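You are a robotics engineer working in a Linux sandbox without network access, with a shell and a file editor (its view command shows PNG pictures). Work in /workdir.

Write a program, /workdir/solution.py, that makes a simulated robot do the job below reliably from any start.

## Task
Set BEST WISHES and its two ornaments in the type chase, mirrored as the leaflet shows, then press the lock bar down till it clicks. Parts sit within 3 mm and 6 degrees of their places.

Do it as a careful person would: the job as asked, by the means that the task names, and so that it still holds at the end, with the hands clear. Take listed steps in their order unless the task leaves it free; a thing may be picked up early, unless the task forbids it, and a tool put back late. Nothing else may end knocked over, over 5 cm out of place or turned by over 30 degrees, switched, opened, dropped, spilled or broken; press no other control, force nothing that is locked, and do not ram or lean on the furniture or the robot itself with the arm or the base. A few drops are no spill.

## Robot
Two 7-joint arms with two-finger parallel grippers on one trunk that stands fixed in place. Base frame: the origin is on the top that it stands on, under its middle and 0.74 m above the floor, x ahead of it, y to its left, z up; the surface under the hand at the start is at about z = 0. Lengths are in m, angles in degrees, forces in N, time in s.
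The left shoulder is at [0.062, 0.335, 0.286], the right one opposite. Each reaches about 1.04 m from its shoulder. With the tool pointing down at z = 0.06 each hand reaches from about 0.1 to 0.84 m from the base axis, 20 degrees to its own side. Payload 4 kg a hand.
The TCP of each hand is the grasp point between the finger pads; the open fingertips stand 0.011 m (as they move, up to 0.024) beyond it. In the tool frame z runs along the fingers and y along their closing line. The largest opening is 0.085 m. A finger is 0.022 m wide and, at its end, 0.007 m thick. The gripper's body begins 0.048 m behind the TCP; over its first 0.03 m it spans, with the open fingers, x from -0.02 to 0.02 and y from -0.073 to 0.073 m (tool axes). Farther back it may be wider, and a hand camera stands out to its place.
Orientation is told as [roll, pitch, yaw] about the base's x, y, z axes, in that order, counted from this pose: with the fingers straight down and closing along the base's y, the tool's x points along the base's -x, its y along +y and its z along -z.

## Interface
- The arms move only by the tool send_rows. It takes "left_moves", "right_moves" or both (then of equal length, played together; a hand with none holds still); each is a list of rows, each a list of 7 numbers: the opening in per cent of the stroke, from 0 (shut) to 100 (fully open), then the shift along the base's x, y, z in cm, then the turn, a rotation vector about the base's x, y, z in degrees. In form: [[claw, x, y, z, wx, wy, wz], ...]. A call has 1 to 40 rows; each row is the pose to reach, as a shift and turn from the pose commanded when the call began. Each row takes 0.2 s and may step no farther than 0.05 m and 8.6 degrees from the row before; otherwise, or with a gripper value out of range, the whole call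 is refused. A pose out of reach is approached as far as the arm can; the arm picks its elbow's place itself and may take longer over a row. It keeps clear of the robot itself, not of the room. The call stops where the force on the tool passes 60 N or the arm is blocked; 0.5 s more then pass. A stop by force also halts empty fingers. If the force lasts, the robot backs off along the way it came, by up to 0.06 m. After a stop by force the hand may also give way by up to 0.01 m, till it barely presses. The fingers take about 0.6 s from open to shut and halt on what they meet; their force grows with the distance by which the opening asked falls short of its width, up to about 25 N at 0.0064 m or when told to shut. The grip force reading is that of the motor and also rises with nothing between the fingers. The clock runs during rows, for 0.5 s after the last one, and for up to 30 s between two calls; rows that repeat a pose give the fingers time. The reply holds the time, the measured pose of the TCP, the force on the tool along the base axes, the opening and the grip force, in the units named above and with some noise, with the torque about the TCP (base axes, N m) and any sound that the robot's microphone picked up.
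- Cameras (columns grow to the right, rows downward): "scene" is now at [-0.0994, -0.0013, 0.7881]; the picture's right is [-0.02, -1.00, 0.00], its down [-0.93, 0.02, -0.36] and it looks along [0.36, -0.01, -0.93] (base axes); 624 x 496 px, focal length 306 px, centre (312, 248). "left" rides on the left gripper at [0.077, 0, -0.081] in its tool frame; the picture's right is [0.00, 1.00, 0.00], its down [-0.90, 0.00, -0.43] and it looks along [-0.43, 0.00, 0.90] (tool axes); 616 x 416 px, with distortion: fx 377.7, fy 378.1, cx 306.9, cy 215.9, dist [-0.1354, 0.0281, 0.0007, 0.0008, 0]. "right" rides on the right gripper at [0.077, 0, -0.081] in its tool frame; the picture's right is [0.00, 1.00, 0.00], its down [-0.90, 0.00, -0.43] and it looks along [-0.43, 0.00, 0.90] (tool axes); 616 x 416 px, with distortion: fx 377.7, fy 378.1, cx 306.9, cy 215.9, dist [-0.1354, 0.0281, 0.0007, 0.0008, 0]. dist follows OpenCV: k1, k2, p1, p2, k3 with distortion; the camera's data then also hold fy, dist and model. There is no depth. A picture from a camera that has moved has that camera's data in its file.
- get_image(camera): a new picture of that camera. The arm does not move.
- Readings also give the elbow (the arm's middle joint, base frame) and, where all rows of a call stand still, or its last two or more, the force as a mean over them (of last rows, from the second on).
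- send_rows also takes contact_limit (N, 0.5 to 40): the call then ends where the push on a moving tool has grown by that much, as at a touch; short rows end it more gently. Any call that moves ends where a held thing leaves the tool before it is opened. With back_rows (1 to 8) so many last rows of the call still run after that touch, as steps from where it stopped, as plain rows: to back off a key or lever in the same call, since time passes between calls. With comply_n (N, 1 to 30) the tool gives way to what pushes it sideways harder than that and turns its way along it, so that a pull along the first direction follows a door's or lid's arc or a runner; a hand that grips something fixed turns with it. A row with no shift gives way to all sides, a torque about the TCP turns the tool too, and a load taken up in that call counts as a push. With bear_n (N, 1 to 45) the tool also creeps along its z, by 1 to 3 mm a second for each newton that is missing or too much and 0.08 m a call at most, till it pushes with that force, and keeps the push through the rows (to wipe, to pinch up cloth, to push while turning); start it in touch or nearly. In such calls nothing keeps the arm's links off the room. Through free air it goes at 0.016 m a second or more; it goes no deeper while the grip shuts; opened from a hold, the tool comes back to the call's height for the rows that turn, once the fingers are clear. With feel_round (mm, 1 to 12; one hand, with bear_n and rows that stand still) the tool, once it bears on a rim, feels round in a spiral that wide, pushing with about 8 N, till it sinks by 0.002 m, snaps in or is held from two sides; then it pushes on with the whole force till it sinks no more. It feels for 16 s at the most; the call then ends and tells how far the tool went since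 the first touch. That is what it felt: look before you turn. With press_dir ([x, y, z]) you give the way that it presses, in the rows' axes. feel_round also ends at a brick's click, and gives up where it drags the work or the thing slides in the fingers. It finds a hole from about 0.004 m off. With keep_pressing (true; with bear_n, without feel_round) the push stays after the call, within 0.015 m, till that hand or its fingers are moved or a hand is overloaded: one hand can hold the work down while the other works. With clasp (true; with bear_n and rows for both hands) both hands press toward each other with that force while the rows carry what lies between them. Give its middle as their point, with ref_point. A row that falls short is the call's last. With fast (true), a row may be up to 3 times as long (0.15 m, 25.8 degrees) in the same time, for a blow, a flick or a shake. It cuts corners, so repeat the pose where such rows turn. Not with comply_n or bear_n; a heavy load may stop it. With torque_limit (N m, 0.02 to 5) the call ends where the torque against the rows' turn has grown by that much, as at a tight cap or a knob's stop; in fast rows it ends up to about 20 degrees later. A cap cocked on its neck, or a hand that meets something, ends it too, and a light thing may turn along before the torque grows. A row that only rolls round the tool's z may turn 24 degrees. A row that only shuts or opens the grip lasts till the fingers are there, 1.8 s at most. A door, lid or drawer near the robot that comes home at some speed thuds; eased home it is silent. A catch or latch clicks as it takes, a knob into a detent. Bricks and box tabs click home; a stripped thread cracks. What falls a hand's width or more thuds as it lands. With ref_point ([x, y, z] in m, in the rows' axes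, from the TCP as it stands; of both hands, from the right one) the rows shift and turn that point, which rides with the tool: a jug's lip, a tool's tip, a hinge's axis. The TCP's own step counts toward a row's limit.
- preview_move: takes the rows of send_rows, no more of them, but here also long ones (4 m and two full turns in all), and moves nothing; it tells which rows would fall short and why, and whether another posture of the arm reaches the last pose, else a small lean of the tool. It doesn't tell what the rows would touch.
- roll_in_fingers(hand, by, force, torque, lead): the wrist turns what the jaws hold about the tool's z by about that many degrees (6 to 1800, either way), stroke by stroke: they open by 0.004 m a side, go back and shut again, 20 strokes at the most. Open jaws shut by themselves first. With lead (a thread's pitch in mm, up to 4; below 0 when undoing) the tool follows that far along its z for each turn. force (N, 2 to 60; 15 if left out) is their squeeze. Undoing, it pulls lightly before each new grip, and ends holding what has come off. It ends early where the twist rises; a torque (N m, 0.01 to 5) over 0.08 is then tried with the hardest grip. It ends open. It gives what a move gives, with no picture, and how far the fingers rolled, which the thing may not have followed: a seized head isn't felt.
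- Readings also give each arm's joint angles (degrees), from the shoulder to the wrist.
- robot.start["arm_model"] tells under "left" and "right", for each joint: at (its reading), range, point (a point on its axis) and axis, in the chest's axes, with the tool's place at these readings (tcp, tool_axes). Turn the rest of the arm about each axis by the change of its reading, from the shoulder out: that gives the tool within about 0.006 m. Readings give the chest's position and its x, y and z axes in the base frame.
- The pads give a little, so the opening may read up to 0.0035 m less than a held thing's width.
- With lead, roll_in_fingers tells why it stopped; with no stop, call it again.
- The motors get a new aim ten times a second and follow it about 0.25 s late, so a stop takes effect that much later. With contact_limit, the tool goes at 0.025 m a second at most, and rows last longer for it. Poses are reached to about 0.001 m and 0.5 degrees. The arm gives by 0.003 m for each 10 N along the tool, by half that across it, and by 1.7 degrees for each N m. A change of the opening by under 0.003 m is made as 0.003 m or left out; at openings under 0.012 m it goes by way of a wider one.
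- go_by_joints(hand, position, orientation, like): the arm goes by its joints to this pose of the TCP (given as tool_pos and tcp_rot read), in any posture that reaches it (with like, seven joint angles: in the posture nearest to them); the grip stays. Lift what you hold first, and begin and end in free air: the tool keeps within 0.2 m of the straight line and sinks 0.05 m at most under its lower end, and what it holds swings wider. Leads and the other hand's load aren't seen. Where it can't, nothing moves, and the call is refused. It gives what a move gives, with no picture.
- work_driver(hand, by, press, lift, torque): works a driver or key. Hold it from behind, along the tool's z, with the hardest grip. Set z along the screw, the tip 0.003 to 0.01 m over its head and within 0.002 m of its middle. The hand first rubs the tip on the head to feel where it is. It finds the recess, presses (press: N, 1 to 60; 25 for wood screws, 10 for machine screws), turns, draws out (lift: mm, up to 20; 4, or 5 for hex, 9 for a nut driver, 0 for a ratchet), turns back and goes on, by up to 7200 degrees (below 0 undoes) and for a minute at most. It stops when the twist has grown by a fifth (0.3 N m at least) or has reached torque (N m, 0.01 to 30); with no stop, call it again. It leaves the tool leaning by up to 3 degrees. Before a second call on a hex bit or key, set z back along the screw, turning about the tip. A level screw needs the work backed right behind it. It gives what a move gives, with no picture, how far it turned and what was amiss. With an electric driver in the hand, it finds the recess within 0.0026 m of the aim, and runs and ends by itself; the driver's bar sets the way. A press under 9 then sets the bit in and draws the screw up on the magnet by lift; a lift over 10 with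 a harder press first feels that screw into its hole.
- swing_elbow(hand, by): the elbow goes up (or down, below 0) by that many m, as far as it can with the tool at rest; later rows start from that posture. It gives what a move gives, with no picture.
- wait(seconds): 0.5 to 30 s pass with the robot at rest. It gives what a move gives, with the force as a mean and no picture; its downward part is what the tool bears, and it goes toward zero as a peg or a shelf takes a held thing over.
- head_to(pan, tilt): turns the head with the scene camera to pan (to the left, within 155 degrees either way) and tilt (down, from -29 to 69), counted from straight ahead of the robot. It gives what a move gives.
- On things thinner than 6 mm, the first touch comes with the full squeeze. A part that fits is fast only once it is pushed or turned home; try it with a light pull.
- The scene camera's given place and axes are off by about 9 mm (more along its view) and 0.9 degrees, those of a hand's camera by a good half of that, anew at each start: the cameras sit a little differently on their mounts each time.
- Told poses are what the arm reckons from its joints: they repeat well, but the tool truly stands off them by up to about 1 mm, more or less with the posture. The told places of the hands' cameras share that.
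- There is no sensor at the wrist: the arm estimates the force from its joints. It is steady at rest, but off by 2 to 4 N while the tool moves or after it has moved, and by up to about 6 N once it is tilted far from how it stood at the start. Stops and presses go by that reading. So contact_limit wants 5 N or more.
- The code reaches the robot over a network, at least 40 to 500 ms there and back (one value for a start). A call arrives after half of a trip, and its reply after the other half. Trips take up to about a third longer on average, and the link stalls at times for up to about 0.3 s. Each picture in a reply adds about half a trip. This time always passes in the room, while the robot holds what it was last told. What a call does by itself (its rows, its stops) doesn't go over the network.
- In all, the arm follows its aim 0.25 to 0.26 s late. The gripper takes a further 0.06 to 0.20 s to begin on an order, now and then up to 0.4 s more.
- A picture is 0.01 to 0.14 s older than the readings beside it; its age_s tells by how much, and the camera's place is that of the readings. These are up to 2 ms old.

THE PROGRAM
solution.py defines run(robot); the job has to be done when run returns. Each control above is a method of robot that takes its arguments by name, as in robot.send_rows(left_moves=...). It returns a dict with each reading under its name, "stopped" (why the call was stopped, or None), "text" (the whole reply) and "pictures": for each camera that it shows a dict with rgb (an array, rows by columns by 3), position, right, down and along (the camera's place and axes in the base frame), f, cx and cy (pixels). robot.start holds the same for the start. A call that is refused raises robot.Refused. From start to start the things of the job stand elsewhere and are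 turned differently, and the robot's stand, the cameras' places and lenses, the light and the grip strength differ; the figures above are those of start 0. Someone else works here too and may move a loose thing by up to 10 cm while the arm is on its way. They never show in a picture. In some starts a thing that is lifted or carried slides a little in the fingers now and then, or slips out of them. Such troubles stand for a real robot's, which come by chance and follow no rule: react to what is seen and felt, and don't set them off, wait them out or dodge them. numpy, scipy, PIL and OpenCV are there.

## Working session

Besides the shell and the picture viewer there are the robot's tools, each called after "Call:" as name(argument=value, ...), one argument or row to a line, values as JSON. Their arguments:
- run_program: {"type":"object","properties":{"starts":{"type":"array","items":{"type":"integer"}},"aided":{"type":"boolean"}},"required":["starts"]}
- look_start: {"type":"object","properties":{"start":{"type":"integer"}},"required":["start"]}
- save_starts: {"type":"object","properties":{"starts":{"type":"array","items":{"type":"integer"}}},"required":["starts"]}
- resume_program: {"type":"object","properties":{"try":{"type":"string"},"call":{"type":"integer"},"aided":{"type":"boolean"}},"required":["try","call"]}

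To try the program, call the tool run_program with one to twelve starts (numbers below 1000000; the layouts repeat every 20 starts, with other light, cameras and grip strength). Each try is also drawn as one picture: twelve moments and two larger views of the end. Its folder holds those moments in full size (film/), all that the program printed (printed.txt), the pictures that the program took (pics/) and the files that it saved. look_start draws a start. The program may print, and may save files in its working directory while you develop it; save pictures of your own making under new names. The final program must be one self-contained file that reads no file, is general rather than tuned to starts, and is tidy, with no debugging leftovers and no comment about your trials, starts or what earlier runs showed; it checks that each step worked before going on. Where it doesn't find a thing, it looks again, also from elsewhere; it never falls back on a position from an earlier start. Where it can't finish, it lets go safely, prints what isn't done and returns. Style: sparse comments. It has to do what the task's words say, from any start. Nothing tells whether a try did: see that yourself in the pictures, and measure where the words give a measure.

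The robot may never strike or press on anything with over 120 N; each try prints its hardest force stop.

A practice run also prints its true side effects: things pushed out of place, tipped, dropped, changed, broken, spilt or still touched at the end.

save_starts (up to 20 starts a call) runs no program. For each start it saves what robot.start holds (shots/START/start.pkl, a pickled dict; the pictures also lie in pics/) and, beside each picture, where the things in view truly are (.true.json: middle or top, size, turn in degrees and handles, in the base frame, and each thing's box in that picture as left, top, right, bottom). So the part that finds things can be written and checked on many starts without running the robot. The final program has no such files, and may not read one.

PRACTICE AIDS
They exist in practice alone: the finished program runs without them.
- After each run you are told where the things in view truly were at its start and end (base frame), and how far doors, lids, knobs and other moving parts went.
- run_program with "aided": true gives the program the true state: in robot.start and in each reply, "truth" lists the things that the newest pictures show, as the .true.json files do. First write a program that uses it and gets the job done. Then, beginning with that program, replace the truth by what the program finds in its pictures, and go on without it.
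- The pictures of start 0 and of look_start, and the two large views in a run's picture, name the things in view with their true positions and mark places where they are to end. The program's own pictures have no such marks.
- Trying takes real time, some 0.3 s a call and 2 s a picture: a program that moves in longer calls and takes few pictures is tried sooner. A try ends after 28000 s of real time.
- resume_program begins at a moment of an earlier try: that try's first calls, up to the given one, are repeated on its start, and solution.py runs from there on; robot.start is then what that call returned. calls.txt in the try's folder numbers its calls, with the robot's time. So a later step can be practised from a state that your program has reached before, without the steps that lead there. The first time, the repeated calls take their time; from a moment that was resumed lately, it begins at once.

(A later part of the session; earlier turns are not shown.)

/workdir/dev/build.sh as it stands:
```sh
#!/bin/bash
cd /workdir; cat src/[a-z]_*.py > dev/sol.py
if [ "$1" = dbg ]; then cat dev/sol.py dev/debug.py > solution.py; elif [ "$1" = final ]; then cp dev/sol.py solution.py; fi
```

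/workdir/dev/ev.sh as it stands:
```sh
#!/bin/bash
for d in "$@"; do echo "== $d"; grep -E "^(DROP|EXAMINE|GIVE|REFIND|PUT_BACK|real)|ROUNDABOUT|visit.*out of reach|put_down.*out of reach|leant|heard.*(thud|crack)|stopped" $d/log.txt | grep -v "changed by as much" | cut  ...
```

Call:
run_program(
  starts=[24,21,22,25,27,28],
  aided=true,
)

```text
start 24: the program ran to its end; ended at 714 s after 390 calls; force stops 0; side effects: none; picture: runs/017_start24/film.png
truly, at the start (base frame, m): type chase middle [0.255, 0.099, 0.01], turned -86.0 degrees; heart ornament block middle [0.319, -0.174, 0.016], turned -88.0 degrees; letter t block middle [0.255, 0.307, 0.016], turned -90.0 degrees; letter s block middle [0.252, -0.281, 0.016], turned -88.0 degrees; letter e block middle [0.325, 0.253, 0.016], turned -90.0 degrees; letter b block middle [0.255, 0.361, 0.016], turned -90.0 degrees; daisy ornament block middle [0.321, -0.229, 0.016], turned -88.0 degrees; letter s block middle [0.325, 0.307, 0.016], turned -90.0 degrees; letter e block middle [0.322, -0.279, 0.016], turned -88.0 degrees; letter h block middle [0.249, -0.177, 0.016], turned -88.0 degrees; letter s block middle [0.325, 0.361, 0.016], turned -90.0 degrees; letter i block middle [0.255, 0.253, 0.016], turned -90.0 degrees; letter w block middle [0.251, -0.232, 0.016], turned -88.0 degrees; lock bar middle [0.289, -0.324, 0.02], turned -88.0 degrees; type leaflet middle [0.57, 0.0, 0.133], turned -89.0 degrees; linen tub middle [0.4, -0.52, 0.035], turned -90.0 degrees
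truly, at the end (base frame, m): type chase middle [0.255, 0.099, 0.01], turned -86.0 degrees; heart ornament block middle [0.274, 0.161, 0.022], turned -86.0 degrees; letter t block middle [0.275, 0.141, 0.022], turned -86.0 degrees; letter s block middle [0.276, 0.122, 0.022], turned -86.0 degrees; letter e block middle [0.277, 0.104, 0.022], turned -86.0 degrees; letter b block middle [0.278, 0.085, 0.022], turned -86.0 degrees; daisy ornament block middle [0.28, 0.063, 0.022], turned -86.0 degrees; letter s block middle [0.228, 0.159, 0.022], turned -86.0 degrees; letter e block middle [0.228, 0.14, 0.022], turned -86.0 degrees; letter h block middle [0.23, 0.121, 0.022], turned -86.0 degrees; letter s block middle [0.232, 0.1, 0.022], turned -86.0 degrees; letter i block middle [0.232, 0.084, 0.022], turned -86.0 degrees; letter w block middle [0.234, 0.063, 0.022], turned -86.0 degrees; lock bar middle [0.259, 0.038, 0.026], turned -86.0 degrees
The forme is set and the bar has clicked.

start 21: the program ran to its end; ended at 1002 s after 534 calls; force stops 0; side effects: none; picture: runs/017_start21/film.png
truly, at the start (base frame, m): type chase middle [0.27, 0.102, 0.01], turned -102.0 degrees; heart ornament block middle [0.325, -0.175, 0.016], turned -90.0 degrees; letter t block middle [0.255, 0.307, 0.016], turned -90.0 degrees; letter s block middle [0.255, -0.28, 0.016], turned -90.0 degrees; letter e block middle [0.325, 0.253, 0.016], turned -90.0 degrees; letter b block middle [0.255, 0.361, 0.016], turned -90.0 degrees; daisy ornament block middle [0.325, -0.23, 0.016], turned -90.0 degrees; letter s block middle [0.325, 0.307, 0.016], turned -90.0 degrees; letter e block middle [0.325, -0.28, 0.016], turned -90.0 degrees; letter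 h block middle [0.255, -0.175, 0.016], turned -90.0 degrees; letter s block middle [0.325, 0.361, 0.016], turned -90.0 degrees; letter i block middle [0.255, 0.253, 0.016], turned -90.0 degrees; letter w block middle [0.255, -0.23, 0.016], turned -90.0 degrees; lock bar middle [0.29, -0.324, 0.02], turned -90.0 degrees; type leaflet middle [0.533, 0.0, 0.133], turned -81.0 degrees; cream napkin middle [0.363, -0.531, 0.028], its own corners [[0.467, -0.483, 0.015], [0.466, -0.555, 0.005], [0.266, -0.599, 0.049], [0.332, -0.457, 0.005]], 28% lying open
truly, at the end (base frame, m): type chase middle [0.27, 0.102, 0.01], turned -102.0 degrees; heart ornament block middle [0.305, 0.156, 0.022], turned -102.0 degrees; letter t block middle [0.301, 0.137, 0.022], turned -102.0 degrees; letter s block middle [0.297, 0.119, 0.022], turned -102.0 degrees; letter e block middle [0.293, 0.101, 0.022], turned -102.0 degrees; letter b block middle [0.29, 0.082, 0.022], turned -102.0 degrees; daisy ornament block middle [0.285, 0.061, 0.022], turned -102.0 degrees; letter s block middle [0.261, 0.167, 0.022], turned -102.0 degrees; letter e block middle [0.256, 0.149, 0.022], turned -102.0 degrees; letter h block middle [0.252, 0.13, 0.022], turned -102.0 degrees; letter s block middle [0.248, 0.11, 0.022], turned -102.0 degrees; letter i block middle [0.245, 0.094, 0.022], turned -102.0 degrees; letter w block middle [0.241, 0.074, 0.022], turned -102.0 degrees; lock bar middle [0.257, 0.042, 0.026], turned -102.0 degrees
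The forme is set and the bar has clicked.

start 22: the program ran to its end; ended at 1164 s after 569 calls; force stops 0; side effects: none; picture: runs/017_start22/film.png
truly, at the start (base frame, m): type chase middle [0.233, 0.049, 0.01], turned -104.0 degrees; heart ornament block middle [0.275, -0.225, 0.016], turned -90.0 degrees; letter t block middle [0.205, 0.257, 0.016], turned -90.0 degrees; letter s block middle [0.205, -0.33, 0.016], turned -90.0 degrees; letter e block middle [0.275, 0.203, 0.016], turned -90.0 degrees; letter b block middle [0.205, 0.311, 0.016], turned -90.0 degrees; daisy ornament block middle [0.275, -0.28, 0.016], turned -90.0 degrees; letter s block middle [0.275, 0.257, 0.016], turned -90.0 degrees; letter e block middle [0.275, -0.33, 0.016], turned -90.0 degrees; letter h block middle [0.205, -0.225, 0.016], turned -90.0 degrees; letter s block middle [0.275, 0.311, 0.016], turned -90.0 degrees; letter i block middle [0.205, 0.203, 0.016], turned -90.0 degrees; letter w block middle [0.205, -0.28, 0.016], turned -90.0 degrees; lock bar middle [0.24, -0.374, 0.02], turned -90.0 degrees; type leaflet middle [0.496, -0.028, 0.133], turned -85.0 degrees; linen tub middle [0.35, -0.57, 0.035], turned -90.0 degrees
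truly, at the end (base frame, m): type chase middle [0.233, 0.049, 0.01], turned -104.0 degrees; heart ornament block middle [0.27, 0.102, 0.022], turned -104.0 degrees; letter t block middle [0.266, 0.082, 0.022], turned -104.0 degrees; letter s block middle [0.261, 0.064, 0.022], turned -104.0 degrees; letter e block middle [0.222, 0.097, 0.022], turned -104.0 degrees; letter b block middle [0.252, 0.028, 0.022], turned -104.0 degrees; daisy ornament block middle [0.247, 0.007, 0.022], turned -104.0 degrees; letter s block middle [0.227, 0.115, 0.022], turned -104.0 degrees; letter e block middle [0.257, 0.047, 0.022], turned -104.0 degrees; letter h block middle [0.217, 0.078, 0.022], turned -104.0 degrees; letter s block middle [0.212, 0.058, 0.022], turned -104.0 degrees; letter i block middle [0.208, 0.042, 0.022], turned -104.0 degrees; letter w block middle [0.203, 0.022, 0.022], turned -104.0 degrees; lock bar middle [0.218, -0.01, 0.026], turned -104.0 degrees
The forme is set and the bar has clicked.

start 25: the program ran to its end; ended at 682 s after 392 calls; force stops 0; side effects: none; picture: runs/017_start25/film.png
truly, at the start (base frame, m): type chase middle [0.226, 0.163, 0.01], turned -90.0 degrees; heart ornament block middle [0.275, -0.125, 0.016], turned -90.0 degrees; letter t block middle [0.205, 0.357, 0.016], turned -90.0 degrees; letter s block middle [0.205, -0.23, 0.016], turned -90.0 degrees; letter e block middle [0.275, 0.303, 0.016], turned -90.0 degrees; letter b block middle [0.205, 0.411, 0.016], turned -90.0 degrees; daisy ornament block middle [0.275, -0.18, 0.016], turned -90.0 degrees; letter s block middle [0.275, 0.357, 0.016], turned -90.0 degrees; letter e block middle [0.275, -0.23, 0.016], turned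 -90.0 degrees; letter h block middle [0.205, -0.125, 0.016], turned -90.0 degrees; letter s block middle [0.275, 0.411, 0.016], turned -90.0 degrees; letter i block middle [0.205, 0.303, 0.016], turned -90.0 degrees; letter w block middle [0.205, -0.18, 0.016], turned -90.0 degrees; lock bar middle [0.24, -0.274, 0.02], turned -90.0 degrees; type leaflet middle [0.521, 0.067, 0.133], turned -83.0 degrees; linen tub middle [0.35, -0.47, 0.035], turned -90.0 degrees
truly, at the end (base frame, m): type chase middle [0.226, 0.163, 0.01], turned -90.0 degrees; heart ornament block middle [0.249, 0.223, 0.022], turned -90.0 degrees; letter t block middle [0.249, 0.203, 0.022], turned -90.0 degrees; letter s block middle [0.249, 0.184, 0.022], turned -90.0 degrees; letter e block middle [0.249, 0.166, 0.022], turned -90.0 degrees; letter b block middle [0.248, 0.147, 0.022], turned -90.0 degrees; daisy ornament block middle [0.248, 0.125, 0.022], turned -90.0 degrees; letter s block middle [0.203, 0.224, 0.022], turned -90.0 degrees; letter e block middle [0.203, 0.206, 0.022], turned -90.0 degrees; letter h block middle [0.203, 0.186, 0.022], turned -90.0 degrees; letter s block middle [0.203, 0.166, 0.022], turned -90.0 degrees; letter i block middle [0.203, 0.15, 0.022], turned -90.0 degrees; letter w block middle [0.203, 0.129, 0.022], turned -90.0 degrees; lock bar middle [0.225, 0.101, 0.026], turned -90.0 degrees
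The forme is set and the bar has clicked.

start 27: the program ran to its end; ended at 699 s after 436 calls; force stops 0; side effects: none; picture: runs/017_start27/film.png
truly, at the start (base frame, m): type chase middle [0.242, 0.158, 0.01], turned -97.0 degrees; heart ornament block middle [0.275, -0.125, 0.016], turned -90.0 degrees; letter t block middle [0.205, 0.357, 0.016], turned -90.0 degrees; letter s block middle [0.205, -0.23, 0.016], turned -90.0 degrees; letter e block middle [0.275, 0.303, 0.016], turned -90.0 degrees; letter b block middle [0.205, 0.411, 0.016], turned -90.0 degrees; daisy ornament block middle [0.275, -0.18, 0.016], turned -90.0 degrees; letter s block middle [0.275, 0.357, 0.016], turned -90.0 degrees; letter e block middle [0.275, -0.23, 0.016], turned -90.0 degrees; letter h block middle [0.205, -0.125, 0.016], turned -90.0 degrees; letter s block middle [0.275, 0.411, 0.016], turned -90.0 degrees; letter i block middle [0.205, 0.303, 0.016], turned -90.0 degrees; letter w block middle [0.205, -0.18, 0.016], turned -90.0 degrees; lock bar middle [0.24, -0.274, 0.02], turned -90.0 degrees; type leaflet middle [0.49, 0.074, 0.133], turned -86.0 degrees; linen tub middle [0.35, -0.47, 0.035], turned -90.0 degrees
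truly, at the end (base frame, m): type chase middle [0.242, 0.158, 0.01], turned -97.0 degrees; heart ornament block middle [0.272, 0.215, 0.022], turned -97.0 degrees; letter t block middle [0.27, 0.195, 0.022], turned -97.0 degrees; letter s block middle [0.267, 0.176, 0.022], turned -97.0 degrees; letter e block middle [0.265, 0.158, 0.022], turned -97.0 degrees; letter b block middle [0.263, 0.139, 0.022], turned -97.0 degrees; daisy ornament block middle [0.26, 0.118, 0.022], turned -97.0 degrees; letter s block middle [0.227, 0.221, 0.022], turned -97.0 degrees; letter e block middle [0.224, 0.203, 0.022], turned -97.0 degrees; letter h block middle [0.222, 0.184, 0.022], turned -97.0 degrees; letter s block middle [0.219, 0.163, 0.022], turned -97.0 degrees; letter i block middle [0.217, 0.147, 0.022], turned -97.0 degrees; letter w block middle [0.215, 0.126, 0.022], turned -97.0 degrees; lock bar middle [0.235, 0.097, 0.026], turned -97.0 degrees
The forme is set and the bar has clicked.

start 28: the program ran to its end; ended at 748 s after 424 calls; force stops 0; side effects: none; picture: runs/017_start28/film.png
truly, at the start (base frame, m): type chase middle [0.205, 0.155, 0.01], turned -98.0 degrees; heart ornament block middle [0.275, -0.125, 0.016], turned -90.0 degrees; letter t block middle [0.206, 0.356, 0.016], turned -93.0 degrees; letter s block middle [0.205, -0.23, 0.016], turned -90.0 degrees; letter e block middle [0.274, 0.299, 0.016], turned -93.0 degrees; letter b block middle [0.209, 0.41, 0.016], turned -93.0 degrees; daisy ornament block middle [0.275, -0.18, 0.016], turned -90.0 degrees; letter s block middle [0.276, 0.353, 0.016], turned -93.0 degrees; letter e block middle [0.275, -0.23, 0.016], turned -90.0 degrees;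 letter h block middle [0.205, -0.125, 0.016], turned -90.0 degrees; letter s block middle [0.279, 0.407, 0.016], turned -93.0 degrees; letter i block middle [0.204, 0.303, 0.016], turned -93.0 degrees; letter w block middle [0.205, -0.18, 0.016], turned -90.0 degrees; lock bar middle [0.24, -0.274, 0.02], turned -90.0 degrees; type leaflet middle [0.501, 0.041, 0.133], turned -90.0 degrees; linen tub middle [0.35, -0.47, 0.035], turned -90.0 degrees
truly, at the end (base frame, m): type chase middle [0.205, 0.155, 0.01], turned -98.0 degrees; heart ornament block middle [0.236, 0.211, 0.022], turned -98.0 degrees; letter t block middle [0.234, 0.191, 0.022], turned -98.0 degrees; letter s block middle [0.231, 0.173, 0.022], turned -98.0 degrees; letter e block middle [0.228, 0.155, 0.022], turned -98.0 degrees; letter b block middle [0.226, 0.136, 0.022], turned -98.0 degrees; daisy ornament block middle [0.222, 0.115, 0.022], turned -98.0 degrees; letter s block middle [0.191, 0.219, 0.022], turned -98.0 degrees; letter e block middle [0.188, 0.201, 0.022], turned -98.0 degrees; letter h block middle [0.185, 0.181, 0.022], turned -98.0 degrees; letter s block middle [0.183, 0.161, 0.022], turned -98.0 degrees; letter i block middle [0.18, 0.145, 0.022], turned -98.0 degrees; letter w block middle [0.177, 0.124, 0.022], turned -98.0 degrees; lock bar middle [0.196, 0.094, 0.026], turned -98.0 degrees
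The forme is set and the bar has clicked.
```

```bash
cd /workdir; W=170 dev/ev.sh runs/017_start*
```

```text
== runs/017_start21
DROP E (307.6 172.2 50.9|-89.8 t10.0)
PUT_BACK
EXAMINE 34 E [345.4 207.1  15. ] 4 views (335.3 208.9 13.7|-102.3 t89.2) mid [346.6 206.7  13.8] score 2.15 agree 0.99
PLAN right span 23.0 opening 39.0 ROUNDABOUT (346.3 207.1 38.2|79.0 t1.1) -> (242.0 -51.6 29.8|15.0 t30.0) part (227.3 -43.7 8.7|-31.4 t90.0)
EXAMINE 40 E [230.6 -55.2  15. ] 4 views (228.8 -44.7 9.0|-47.9 t90.0) mid [231.9 -55.8   9. ] score 2.32 agree 0.86
PLAN right span 25.0 opening 41.0 ROUNDABOUT (231.9 -55.8 29.3|105.6 t0.0) -> (230.0 -54.8 29.0|90.0 t0.0) part (230.0 -43.3 8.7|0.0 t90.0)
EXAMINE 46 E [229.8 -52.5  15. ] 4 views (229.6 -42.9 8.9|68.8 t90.0) mid [229.5 -54.4   8.9] score 2.46 agree 0.93
PLAN right span 23.0 opening 39.0 ROUNDABOUT (229.5 -54.4 29.3|-0.4 t0.0) -> (230.3 -54.8 29.1|15.0 t0.0) part (227.3 -43.7 8.7|-30.0 t90.0)
EXAMINE 52 E [229.5 -55.9  15. ] 4 views (226.7 -45.8 9.0|-77.5 t90.0) mid [229.8 -56.9   9. ] score 2.37 agree 0.86
PLAN right span 25.0 opening 41.0 ROUNDABOUT (227.5 -48.9 31.8|105.6 t20.0) -> (180.0 -61.5 31.5|90.0 t20.0) part (180.0 -58.3 8.7|-0.9 t90.0)
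EXAMINE 58 E [180.2 -68.1  15. ] 3 views (180.4 -57.3 8.8|-100.9 t90.0) mid [180.4 -68.8   8.8] score 2.29 agree 0.93
PLAN left span 25.0 opening 41.0 ROUNDABOUT (180.4 -80.9 29.9|-89.9 t30.0) -> (195.3 -68.8 32.3|-180.0 t40.0) part (183.6 -68.8 2.9|0.0 t20.0)
   474 align<insert<set_part (289.2 88.0 79.0|-101.8 t0.3) n15 e [-0.9 -1.1  0.3] F [-0.3 -1.7  1.4] w0.0 ['stopped in row 15 (left hand): the held thing left the tool; t
PUT_BACK
EXAMINE 65 E [276.2  64.5  15. ] 4 views (275.2 66.4 18.0|-83.9 t45.4) mid [283.3  67.3  26.1] score 2.09 agree 0.83
PLAN left span 17.4 opening 33.4 ROUNDABOUT (289.8 68.0 49.9|-174.0 t15.4) -> (219.3 -59.9 32.8|-150.0 t30.0) part (230.0 -53.8 0.0|-60.0 t0.0)
DROP E (294.3 -0.4 51.2|-91.4 t10.1)
PUT_BACK
EXAMINE 91 E [230.8 -41.4  15. ] 4 views (228.9 -51.2 8.8|102.7 t90.0) mid [230.  -39.7   8.8] score 2.35 agree 0.84
PLAN left span 25.0 opening 41.0 ROUNDABOUT (231.2 -27.7 29.8|-95.6 t30.0) -> (195.3 -68.8 32.3|0.0 t40.0) part (183.6 -68.8 2.9|180.0 t20.0)
DROP S (279.6 214.6 42.6|-90.2 t0.0)
PUT_BACK
DROP bar (263.4 -31.8 50.8|-88.9 t25.0)
PUT_BACK
EXAMINE 121 bar [238.4 -64.1  15. ] 4 views (263.5 -56.0 14.1|94.6 t103.2) mid [264.5 -67.2  11.4] score 1.70 agree 0.88
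PLAN left span 71.0 opening 82.0 ROUNDABOUT (265.0 -73.2 24.3|-84.6 t43.2) -> (233.0 -42.4 21.9|-105.0 t40.0) part (230.9 -50.3 3.6|-105.0 t20.0)
REFIND_CHASE
real 578.0819692611694
== runs/017_start22
DROP heart (275.6 -163.3 43.2|-90.1 t0.0)
PUT_BACK
DROP T (255.5 114.0 51.0|-88.9 t24.9)
PUT_BACK
EXAMINE 28 T [325.4 185.8  15. ] 4 views (353.1 144.9 24.4|-0.4 t158.1) mid [349.3 147.   13.8] score 1.49 agree 0.20
EXAMINE 32 T [157.4 187.8  15. ] 4 views (140.4 201.0 20.8|2.5 t148.4) mid [146.4 200.1  11. ] score 0.30 agree 0.29
EXAMINE 38 T [272.  221.4  15. ] 4 views (273.0 222.5 24.6|94.8 t158.0) mid [273.6 218.2  14. ] score 1.85 agree 0.51
EXAMINE 44 T [300.  201.4  15. ] 4 views (293.9 201.3 27.3|-143.0 t180.0) mid [293.9 201.3  15.8] score 2.24 agree 0.92
PLAN right span 18.2 opening 34.2 ROUNDABOUT (302.5 189.9 40.5|127.0 t30.0) -> (230.0 -100.4 36.7|90.0 t40.0) part (230.0 -107.9 18.8|-180.0 t110.0)
EXAMINE 50 T [ 230.6 -110.8   15. ] 4 views (231.3 -100.5 12.3|-0.1 t90.0) mid [ 231.3 -112.    12.3] score 2.25 agree 0.92
PLAN left span 18.2 opening 34.2 ROUNDABOUT (231.3 -127.8 31.1|-90.1 t40.0) -> (195.1 -98.8 32.2|-165.0 t40.0) part (181.8 -102.3 2.1|-75.0 t10.0)
DROP E (265.5 -124.6 51.0|-92.7 t25.0)
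PUT_BACK
EXAMINE 66 E [ 363.4 -162.1    9.6] 4 views (352.3 -169.0 19.3|-171.0 t113.6) mid [ 349.2 -159.    14.7] score 0.94 agree 0.15
EXAMINE 90 E [272.  221.4  15. ] 4 views (274.3 210.0 12.8|-10.7 t90.0) mid [273.1 221.4  12.8] score 2.04 agree 0.88
PLAN right span 25.0 opening 41.0 ROUNDABOUT (272.1 231.0 39.4|95.9 t20.0) -> (195.1 -117.9 31.8|135.0 t50.0) part (182.5 -105.3 2.9|-45.0 t20.0)
DROP S (257.2 242.1 42.6|-90.0 t0.1)
PUT_BACK
DROP W (202.8 17.7 51.0|-90.6 t25.0)
PUT_BACK
EXAMINE 116 W [179.  -12.4  15. ] 3 views (191.4 -11.5 32.4|69.7 t90.0) mid [180.6  -7.5  32.4] score 2.55 agree 0.87
PLAN left span 29.0 opening 45.0 ROUNDABOUT (180.6 -7.5 52.4|-20.3 t0.0) -> (230.0 -116.8 32.5|-90.0 t0.0) part (230.0 -128.3 12.5|0.0 t90.0)
EXAMINE 121 W [ 229.6 -115.    15. ] 4 views (229.4 -126.5 12.3|-179.9 t90.0) mid [ 229.4 -115.    12.3] score 2.20 agree 0.80
PLAN left span 29.0 opening 45.0 ROUNDABOUT (229.4 -99.6 30.7|-89.9 t40.0) -> (194.7 -106.7 31.8|-15.0 t40.0) part (181.8 -103.3 2.1|-105.0 t10.0)
DROP bar (235.3 -286.0 51.1|-89.6 t10.0)
PUT_BACK
EXAMINE 133 bar [ 204.2 -351.3   15. ] 3 views (236.1 -344.4 16.5|93.5 t102.4) mid [ 236.8 -355.7   14.1] score 2.09 agree 0.98
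PLAN left span 71.0 opening 82.0 ROUNDABOUT (236.4 -348.5 31.2|-86.7 t7.6) -> (230.0 -108.1 26.0|-90.0 t20.0) part (230.0 -107.3 10.9|0.9 t90.0)
EXAMINE 138 bar [ 233.5 -126.4   15. ] 4 views (229.2 -111.0 13.0|89.8 t102.0) mid [ 229.1 -122.3   10.6] score 1.78 agree 0.90
PLAN left span 71.0 opening 82.0 ROUNDABOUT (229.0 -128.0 23.7|-90.5 t42.0) -> (280.0 -106.0 21.9|-90.0 t40.0) part (280.0 -114.2 3.6|-90.0 t20.0)
REFIND_CHASE
real 675.7631783485413
== runs/017_start24
DROP T (265.1 228.6 50.8|-86.9 t25.0)
PUT_BACK
EXAMINE 26 T [227.5 274.9  15. ] 3 views (226.3 264.6 13.2|-33.9 t90.0) mid [228.8 275.8  13.2] score 2.02 agree 0.89
PLAN right span 25.0 opening 41.0 ROUNDABOUT (230.0 281.7 37.5|77.7 t0.0) -> (230.0 -62.7 33.4|90.0 t0.0) part (230.0 -80.2 9.1|-90.0 t90.0)
EXAMINE 31 T [228.6 -68.8  15. ] 4 views (229.2 -80.5 9.4|57.9 t90.0) mid [229.2 -69.    9.4] score 2.41 agree 0.85
PLAN left span 25.0 opening 41.0 ROUNDABOUT (229.3 -56.9 30.4|-90.2 t30.0) -> (230.0 -85.0 32.4|-90.0 t40.0) part (230.0 -73.3 3.0|-90.0 t20.0)
DROP S (239.6 174.4 43.0|-89.9 t0.0)
PUT_BACK
EXAMINE 59 S [246.7 184.5  27. ] 4 views (246.6 183.9 20.1|-87.1 t0.0) mid [246.6 183.9  31.6] score 2.06 agree 0.96
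PLAN right span 25.0 opening 36.0 ROUNDABOUT (246.6 183.9 51.9|92.9 t0.0) -> (230.0 -69.7 31.8|90.0 t0.0) part (230.0 -69.7 0.0|-90.0 t0.0)
DROP bar (280.9 -217.8 42.5|-87.8 t0.0)
PUT_BACK
REFIND_CHASE
real 389.21019673347473
== runs/017_start25
DROP S (206.1 224.8 51.0|-93.3 t25.0)
PUT_BACK
DROP H (206.4 -22.6 50.9|-90.6 t10.0)
PUT_BACK
EXAMINE 56 H [223.8 -50.2  15. ] 4 views (224.0 -59.6 11.6|177.6 t90.0) mid [222.9 -48.2  11.6] score 2.37 agree 0.94
PLAN right span 25.0 opening 41.0 ROUNDABOUT (221.7 -36.1 32.6|95.5 t30.0) -> (284.8 -23.0 28.8|105.0 t50.0) part (280.5 -6.9 1.8|-75.0 t10.0)
DROP W (253.7 -68.2 50.8|-86.1 t25.0)
PUT_BACK
EXAMINE 78 W [ 242.3 -117.8   15. ] 4 views (244.3 -127.7 4.2|-68.7 t0.0) mid [ 244.3 -127.7   15.7] score 2.40 agree 0.97
DROP bar (235.6 -158.6 51.2|-92.7 t25.0)
PUT_BACK
EXAMINE 88 bar [ 262.4 -202.6   15. ] 4 views (238.3 -205.9 15.0|159.0 t90.0) mid [ 239.3 -194.5   15. ] score 1.62 agree 0.98
PLAN left span 71.0 opening 82.0 ROUNDABOUT (239.8 -188.1 32.5|-94.7 t50.0) -> (230.0 -21.1 22.5|-90.0 t30.0) part (230.0 -7.0 1.8|-90.0 t10.0)
REFIND_CHASE
real 387.12220430374146
== runs/017_start27
DROP T (255.9 231.0 51.1|-89.5 t25.1)
PUT_BACK
EXAMINE 26 T [235.1 306.9  15. ] 4 views (228.9 313.5 16.7|-143.6 t90.0) mid [235.7 304.3  16.7] score 1.79 agree 0.86
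PLAN right span 18.2 opening 26.2 ROUNDABOUT (244.8 291.9 41.5|126.4 t20.0) -> (217.5 7.9 37.9|135.0 t50.0) part (227.5 -2.1 4.1|-135.0 t20.0)
DROP S (246.7 38.9 51.1|-90.5 t10.0)
PUT_BACK
DROP S (237.1 250.7 43.0|-90.8 t0.0)
PUT_BACK
EXAMINE 57 S [278.6 318.7  15. ] 4 views (274.7 308.2 16.7|-10.7 t90.0) mid [276.9 319.5  16.7] score 1.85 agree 0.92
PLAN right span 18.9 opening 34.9 ROUNDABOUT (276.9 319.5 41.3|79.3 t0.0) -> (230.0 -3.7 37.1|90.0 t0.0) part (230.0 -15.2 12.5|0.0 t90.0)
EXAMINE 63 S [229.4  -5.5  15. ] 4 views (229.4 -16.2 13.0|0.0 t90.0) mid [229.4  -4.7  13. ] score 2.15 agree 0.91
PLAN right span 18.9 opening 34.9 ROUNDABOUT (229.4 5.6 30.8|90.0 t30.0) -> (284.0 -19.7 26.6|105.0 t50.0) part (280.5 -6.4 2.1|15.0 t10.0)
PLAN right span 18.9 opening 34.9 ROUNDABOUT (331.4 -36.1 29.1|112.4 t0.0) -> (230.0 -4.7 32.1|15.0 t0.0) part (230.0 -4.7 0.0|-75.0 t0.0)
DROP W (211.2 -5.1 50.9|-89.8 t10.0)
PUT_BACK
DROP bar (236.2 72.3 43.0|-90.0 t0.0)
PUT_BACK
REFIND_CHASE
real 428.38520407676697
== runs/017_start28
DROP S (229.2 171.2 51.0|-88.7 t10.0)
PUT_BACK
EXAMINE 32 S [226.6 145.3  15. ] 4 views (231.8 142.5 20.5|-15.8 t65.8) mid [224.3 149.9  25.2] score 2.39 agree 0.91
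PLAN right span 25.0 opening 33.0 ROUNDABOUT (225.9 156.0 52.8|141.5 t12.8) -> (285.6 -40.2 31.1|105.0 t50.0) part (280.5 -21.2 1.6|-75.0 t10.0)
REFIND_CHASE
EXAMINE 74 S [181.1 159.4  20. ] 3 views (181.0 159.4 10.3|-97.8 t0.0) mid [181.  159.4  21.8] score 1.49 agree 0.97
DROP W (197.0 -94.8 43.1|-90.0 t0.0)
PUT_BACK
EXAMINE 87 W [ 198.1 -147.4   15. ] 3 views (197.1 -145.8 26.9|171.6 t180.0) mid [ 197.1 -145.8   15.4] score 2.88 agree 1.00
PLAN left span 25.0 opening 41.0 ROUNDABOUT (211.1 -147.9 39.9|-8.4 t30.0) -> (285.3 0.6 34.0|-105.0 t50.0) part (282.7 -9.4 17.9|75.0 t100.0)
EXAMINE 92 W [280.2 -15.9  15. ] 4 views (283.8 -5.6 14.5|-50.7 t90.0) mid [280.8 -16.7  14.5] score 2.13 agree 0.90
PLAN left span 25.0 opening 41.0 ROUNDABOUT (276.2 -33.9 37.2|-105.1 t50.0) -> (265.0 -19.4 40.1|0.0 t20.0) part (276.4 -19.4 4.8|180.0 t20.0)
DROP bar (221.0 -116.4 50.7|-90.1 t25.0)
PUT_BACK
EXAMINE 104 bar [ 232.1 -152.3   12.9] 4 views (232.2 -152.2 4.0|-89.5 t0.0) mid [ 232.2 -152.2   15.5] score 1.98 agree 0.97
REFIND_CHASE
real 433.5391495227814
```

```bash
cd /workdir; n=$(grep -n "^EXAMINE 74" runs/017_start28/log.txt | cut -d: -f1); sed -n "$((n-62)),$((n+40))p" runs/017_start28/log.txt | cut -c1-210
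```

```text
   415 insert<set_part (183.1 179.7 47.7|82.1 t0.6) n5 e [-0.5 -1.5 -0.2] F [-1.1 -4.3  3.7] w24.8 
   416 grip<let_go<set_part (182.9 179.4 47.5|82.1 t0.5) n1 e [-0.2 -0.3 -0.2] F [-0.8 -1.  -0.2] w34.0 
   418 let_go<set_part (183.0 181.3 82.6|82.1 t0.4) n4 e [0.2 1.6 0.1] F [-0.1 -0.7 -1.4] w34.0 
   pic 65 is_set<set_part
   TRUTH letter h block [185. 181.  22.] foot 10.0 yaw -98.0 tilt 0
   fit track_chase<in_place<is_set chase (203.4 154.5 0.1|-98.1 t0.0) agree 0.99/68
   placed H (0.1 -0.4 0.2|0.1 t0.0) agree 1.00/32
PLAN right span 25.0 opening 41.0
PICK S(277.1 406.6 4.2|-92.9 t0.0)
   421 visit<pick<h (276.1 393.2 66.0|87.0 t10.6) n9 e [-0.4 -0.3 -1.2] F [ 0.5 -0.1 -0.4] w40.9 
   pic 66 pick<h<set_part
   fit pick<h<set_part S (277.3 406.7 4.2|-92.9 t0.0) agree 0.85/68
   423 pick<h<set_part (277.2 395.0 61.7|87.0 t11.1) n2 e [0.5 0.3 0.4] F [-0.2  0.  -1. ] w40.9 
   425 pick<h<set_part (276.9 398.1 41.9|87.1 t11.3) n7 e [-0.  -0.4  0.2] F [ 0.9 -0.4  0.4] w40.9 
   426 grip<pick<h (276.9 398.1 42.0|87.1 t11.3) n1 e [0.  0.  0.1] F [ 0.9 -0.4  0.4] w24.8 
   428 pick<h<set_part (276.8 398.4 80.5|87.1 t11.3) n4 e [-0.1  0.3 -0.3] F [ 0.3  0.  -0.5] w24.8 
   431 align<insert<set_part (178.4 145.0 80.7|82.1 t11.0) n12 e [-0.4 -0.6 -0.1] F [ 0.2  0.2 -1.1] w24.8 
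   pic 67 align<insert<set_part
   TRUTH letter s block [182. 153.  54.] foot 43.0 yaw -98.0 tilt 0
   fit in_hand<h<align S (180.1 152.9 42.3|-98.0 t0.1) agree 0.79/61
IN_HAND change (0.3 0.5 -0.6|-0.1 t0.4)
   fit track_chase<align<insert chase (203.6 154.5 0.0|-98.1 t0.0) agree 1.00/70
   433 align<insert<set_part (178.6 146.5 61.6|81.6 t11.0) n2 e [ 0.1  0.4 -0.3] F [-0.3  0.5  0.3] w24.8 
   pic 68 align<insert<set_part
   TRUTH letter s block [182. 155.  36.] foot 24.0 yaw -98.0 tilt 0
   fit in_hand<h<align S (180.3 154.4 22.9|-98.5 t0.7) agree 0.69/61
IN_HAND change (0.0 -0.1 -0.3|-0.0 t0.5)
   fit track_chase<align<insert chase (203.4 154.5 -0.0|-98.1 t0.0) agree 1.00/41
   436 insert<set_part (178.6 146.8 48.4|82.1 t10.5) n9 e [-0.   0.2  0.2] F [ 1.   0.  -0.6] w24.8 
   438 insert<set_part (179.8 153.8 48.6|82.0 t10.1) n5 e [-0.  -1.2 -0.4] F [ 0.4 -2.8  1. ] w24.8 
   439 grip<let_go<set_part (180.8 155.3 48.7|82.1 t10.1) n1 e [1.  1.5 0.1] F [ 0.7 -0.9 -0.6] w34.0 
   440 let_go<set_part (179.0 148.3 83.4|82.0 t10.1) n4 e [-0.8 -0.9  0.2] F [ 0.1 -0.1 -1.2] w34.0 
   pic 69 is_set<set_part
   TRUTH letter s block [183. 160.  22.] foot 10.0 yaw -98.0 tilt 0
   fit track_chase<in_place<is_set chase (203.4 154.4 -0.2|-98.1 t0.0) agree 1.00/74
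   placed S (1.7 0.1 0.5|0.2 t0.0) agree 0.93/57
UNCONFIRMED
REFIND_CHASE
   443 visit<look_down_on<refind_chase (203.3 104.3 170.4|89.9 t18.2) n5 e [-0.1 -0.1  0.4] F [ 0.4  0.3 -1.6] w85.1 
   pic 70 look_down_on<refind_chase<h
   fit search_chase<refind_chase<h chase (203.4 154.7 0.2|-98.1 t0.0) agree 1.00/120
   fit track_chase<in_place<unconfirmed chase (203.4 154.7 0.2|-98.1 t0.0) agree 1.00/117
   placed S (1.7 0.0 -0.0|-0.1 t0.0) agree 0.98/60
   445 visit<look_down_on<unconfirmed (179.1 65.3 170.2|90.4 t17.9) n3 e [0.7 0.7 0.2] F [ 0.9  1.7 -0.6] w85.1 
   pic 71 look_down_on<unconfirmed<h
   fit track_chase<in_place<unconfirmed chase (203.3 154.5 0.2|-98.1 t0.0) agree 1.00/71
   placed S (1.6 0.1 -0.1|0.2 t0.0) agree 0.97/59
   447 visit<look_down_on<unconfirmed (227.8 144.7 169.5|89.7 t17.7) n4 e [-0.5  0.2 -0.5] F [ 0.5 -0.5 -1.2] w85.1 
   pic 72 look_down_on<unconfirmed<h
   fit track_chase<in_place<unconfirmed chase (203.5 154.8 0.1|-98.1 t0.0) agree 1.00/117
   placed S (1.8 -0.1 -0.1|0.2 t0.0) agree 1.00/54
SEEK S
   449 visit<look_down_on<seek (181.4 111.2 170.3|89.7 t18.3) n3 e [ 0.4 -0.3  0.3] F [ 0.4  0.8 -1. ] w85.1 
   pic 73 look_down_on<seek<h
SURVEY S(181.1 159.4 9.5|-98.5 t0.0)0.98
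   458 visit<examine<seek (198.1 76.2 89.6|5.3 t0.2) n13 e [-0.4  0.6 -0.4] F [ 0.8 -0.4  0.5] w85.1 
   pic 74 examine<seek<h
   460 visit<examine<seek (197.2 177.9 89.8|49.9 t0.1) n7 e [ 0.  -0.7 -0.2] F [-0.5 -0.6 -0.7] w85.1 
   pic 75 examine<seek<h
   464 visit<examine<seek (164.8 163.9 95.5|130.6 t9.9) n12 e [-0.3  0.3  0.5] F [ 0.2  0.1 -0.5] w85.1 
   pic 76 examine<seek<h
   fit track_chase<examine<seek chase (203.4 154.7 0.1|-98.1 t0.0) agree 0.96/119
EXAMINE 74 S [181.1 159.4  20. ] 3 views (181.0 159.4 10.3|-97.8 t0.0) mid [181.  159.4  21.8] score 1.49 agree 0.97
PLAN right span 25.0 opening 41.0
PICK S(181.0 159.4 10.3|-97.8 t0.0)
   470 visit<pick<h (180.9 155.1 71.8|81.9 t0.1) n9 e [ 0.4 -0.8 -0.2] F [0.7 0.  0. ] w40.9 
   pic 77 pick<h<set_part
   fit pick<h<set_part S (181.1 159.4 10.3|-98.0 t0.0) agree 0.83/52
   472 pick<h<set_part (180.3 156.3 65.9|82.0 t0.0) n2 e [-0.2  0.4 -0.1] F [-0.6 -0.5 -0.3] w40.9 
   474 pick<h<set_part (180.5 156.4 46.2|82.0 t0.0) n6 e [-0.   0.5  0.2] F [ 1.1 -0.3  0.5] w40.9 
   476 grip<pick<h (180.6 156.5 46.5|82.0 t0.0) n1 e [0.1 0.1 0.3] F [ 1.1 -0.2  0.8] w25.2 
   477 pick<h<set_part (180.4 156.1 79.2|82.0 t0.0) n4 e [-0.2 -0.4 -0. ] F [ 0.3 -0.9 -1.7] w25.2 
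   478 align<insert<set_part (180.3 151.5 78.8|82.0 t0.0) n2 e [ 0.6  0.1 -0.4] F [ 0.3  0.1 -0.7] w25.2 
   pic 78 align<insert<set_part
   fit in_hand<h<align S (181.1 154.2 42.1|-98.0 t0.1) agree 0.62/55
IN_HAND change (0.1 0.4 -0.5|-0.1 t0.1)
   fit track_chase<align<insert chase (203.5 154.7 -0.0|-98.2 t0.0) agree 1.00/53
   480 align<insert<set_part (178.9 151.2 60.2|82.0 t0.1) n2 e [-0.6 -0.4  0. ] F [-0.4 -0.6  0.7] w25.2 
   pic 79 align<insert<set_part
   fit in_hand<h<align S (179.9 154.1 23.9|-98.1 t0.2) agree 0.64/55
IN_HAND change (-0.3 0.2 0.4|-0.0 t0.2)
   fit track_chase<align<insert chase (203.6 154.6 0.0|-98.2 t0.0) agree 1.00/47
   483 insert<set_part (179.8 151.5 46.4|82.0 t0.0) n9 e [0.4 0.2 0.6] F [ 0.3 -0.7  2.2] w24.8 
   485 insert<set_part (180.7 158.9 46.5|81.9 t0.8) n5 e [ 0.1 -0.9 -0.2] F [ 0.4 -3.5 -1.1] w24.8 
   486 grip<let_go<set_part (180.7 160.1 46.1|82.0 t0.9) n1 e [-0.   1.2 -0.5] F [ 0.7 -0.9 -1.8] w33.7 
   488 let_go<set_part (180.8 160.5 81.3|81.9 t0.7) n4 e [-0.1 -0.1  0.3] F [ 0.3 -1.3 -1.8] w34.0 
   pic 80 is_set<set_part
   fit track_chase<in_place<is_set chase (203.3 154.9 -0.2|-98.1 t0.0) agree 1.00/76
   placed S (0.3 -0.2 0.4|0.1 t0.0) agree 0.94/52
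PLAN right span 25.0 opening 41.0
PICK I(201.5 302.2 3.3|-92.3 t0.0)
   491 visit<pick<h (201.4 295.3 65.1|87.7 t0.1) n7 e [ 0.2 -0.4  0. ] F [ 1.1  0.2 -0.7] w40.9 
   pic 81 pick<h<set_part
   fit pick<h<set_part I (202.0 302.3 3.9|-92.8 t0.0) agree 1.00/40
   492 pick<h<set_part (201.4 296.4 59.2|87.2 t0.1) n2 e [-0.2  0.6 -0.5] F [ 0.2 -0.1  1.1] w40.9 
   494 pick<h<set_part (201.6 295.7 40.0|87.2 t0.0) n6 e [-0.  -0.1  0.3] F [0.2 1.1 1.3] w40.9 
   496 grip<pick<h (201.6 295.6 40.1|87.2 t0.4) n1 e [-0.  -0.1  0.1] F [1.4 0.3 0.1] w24.8 
   497 pick<h<set_part (201.6 295.4 79.0|87.2 t0.1) n4 e [ 0.  -0.2 -0.2] F [ 0.2  0.5 -1.1] w24.8 
   500 align<insert<set_part (176.5 132.1 79.6|81.7 t0.7) n8 e [-0.4  0.1  0.3] F [ 1.8  1.3 -0.9] w24.8 
   pic 82 align<insert<set_part
   TRUTH letter i block [179. 139.  55.] foot 44.0 yaw -98.0 tilt 0
   fit in_hand<h<align I (177.7 138.9 43.4|-98.4 t0.4) agree 0.89/38
IN_HAND change (-0.1 0.4 -0.0|-0.0 t0.1)
```

```bash
cd /workdir; ls shots/0 shots/0/pics; python - <<'E'
import cv2,glob,numpy as np
ims=[]
for s in (0,3,6,9,12,15):
    im=cv2.imread(f'/workdir/shots/{s}/pics/000_scene.png')
    ims.append(cv2.resize(im[40:220,170:430],None,fx=2.2,fy=2.2,interpolation=cv2.INTER_CUBIC))
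cv2.imwrite('dev/o.png',np.vstack([np.hstack(ims[:3]),np.hstack(ims[3:])]))
E
ls runs/002_start1/pics runs/003_start0/pics 2>/dev/null | head -40
```

```text
shots/0:
pics
start.pkl

shots/0/pics:
000_left.json
000_left.png
000_left.true.json
000_right.json
000_right.png
000_right.true.json
000_scene.json
000_scene.png
000_scene.true.json
runs/002_start1/pics:
000_left.json
000_left.png
000_right.json
000_right.png
000_scene.json
000_scene.png
```

View /workdir/dev/o.png

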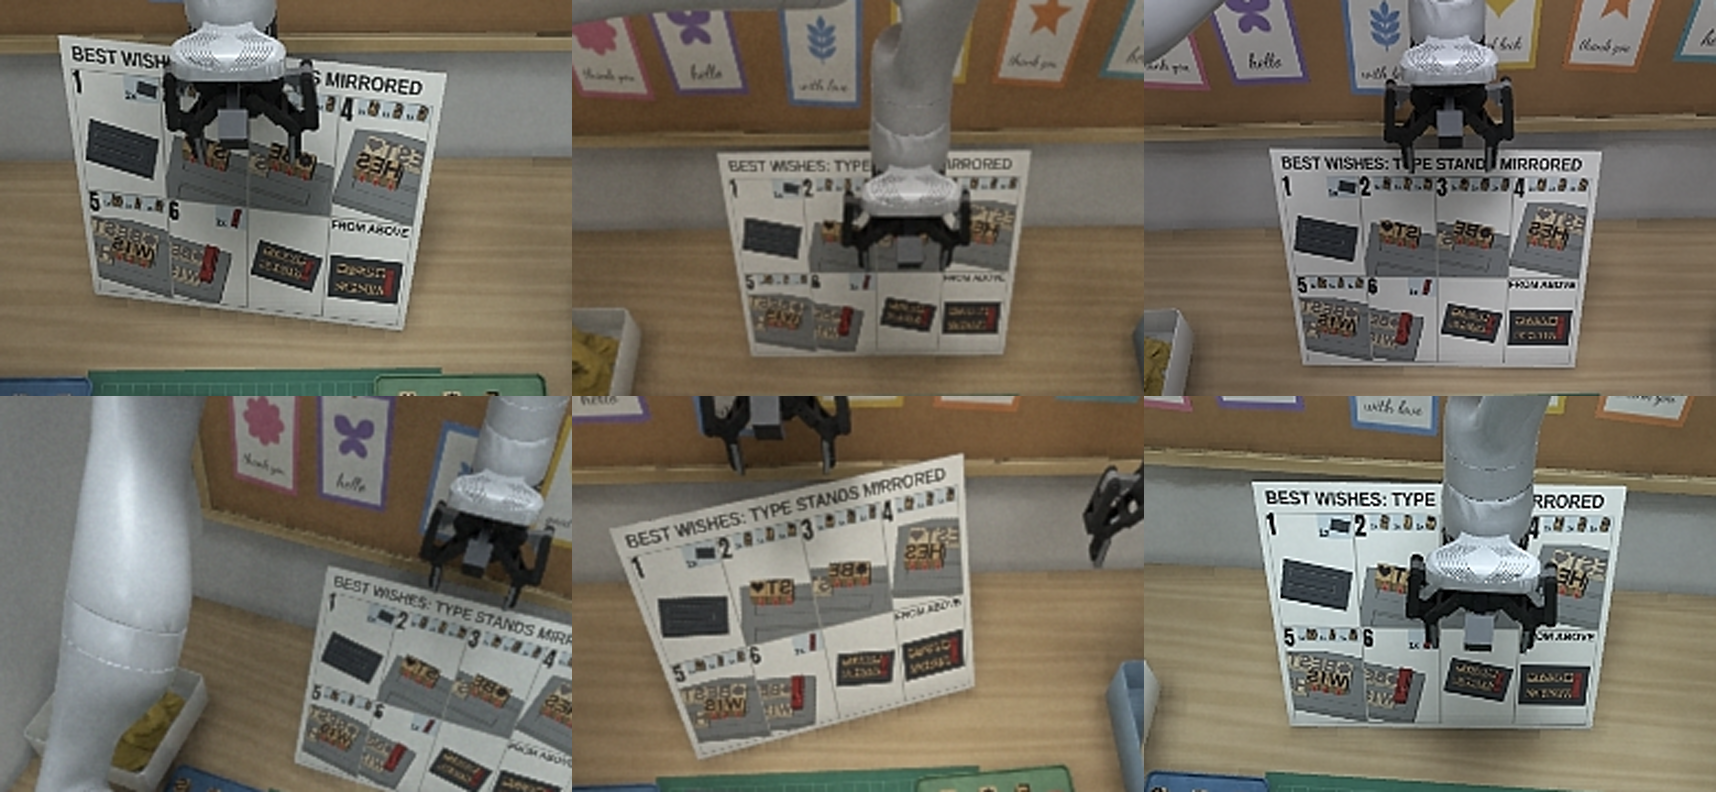

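```bash
cd /workdir; dev/build.sh dbg; ls runs/017_start28; cat runs/017_start28/printed.txt | cut -c1-300
```

```text
calls.txt
cases.pkl
film
film.png
log.txt
pics
printed.txt
shots.pkl
solution.py
The forme is set and the bar has clicked.
```

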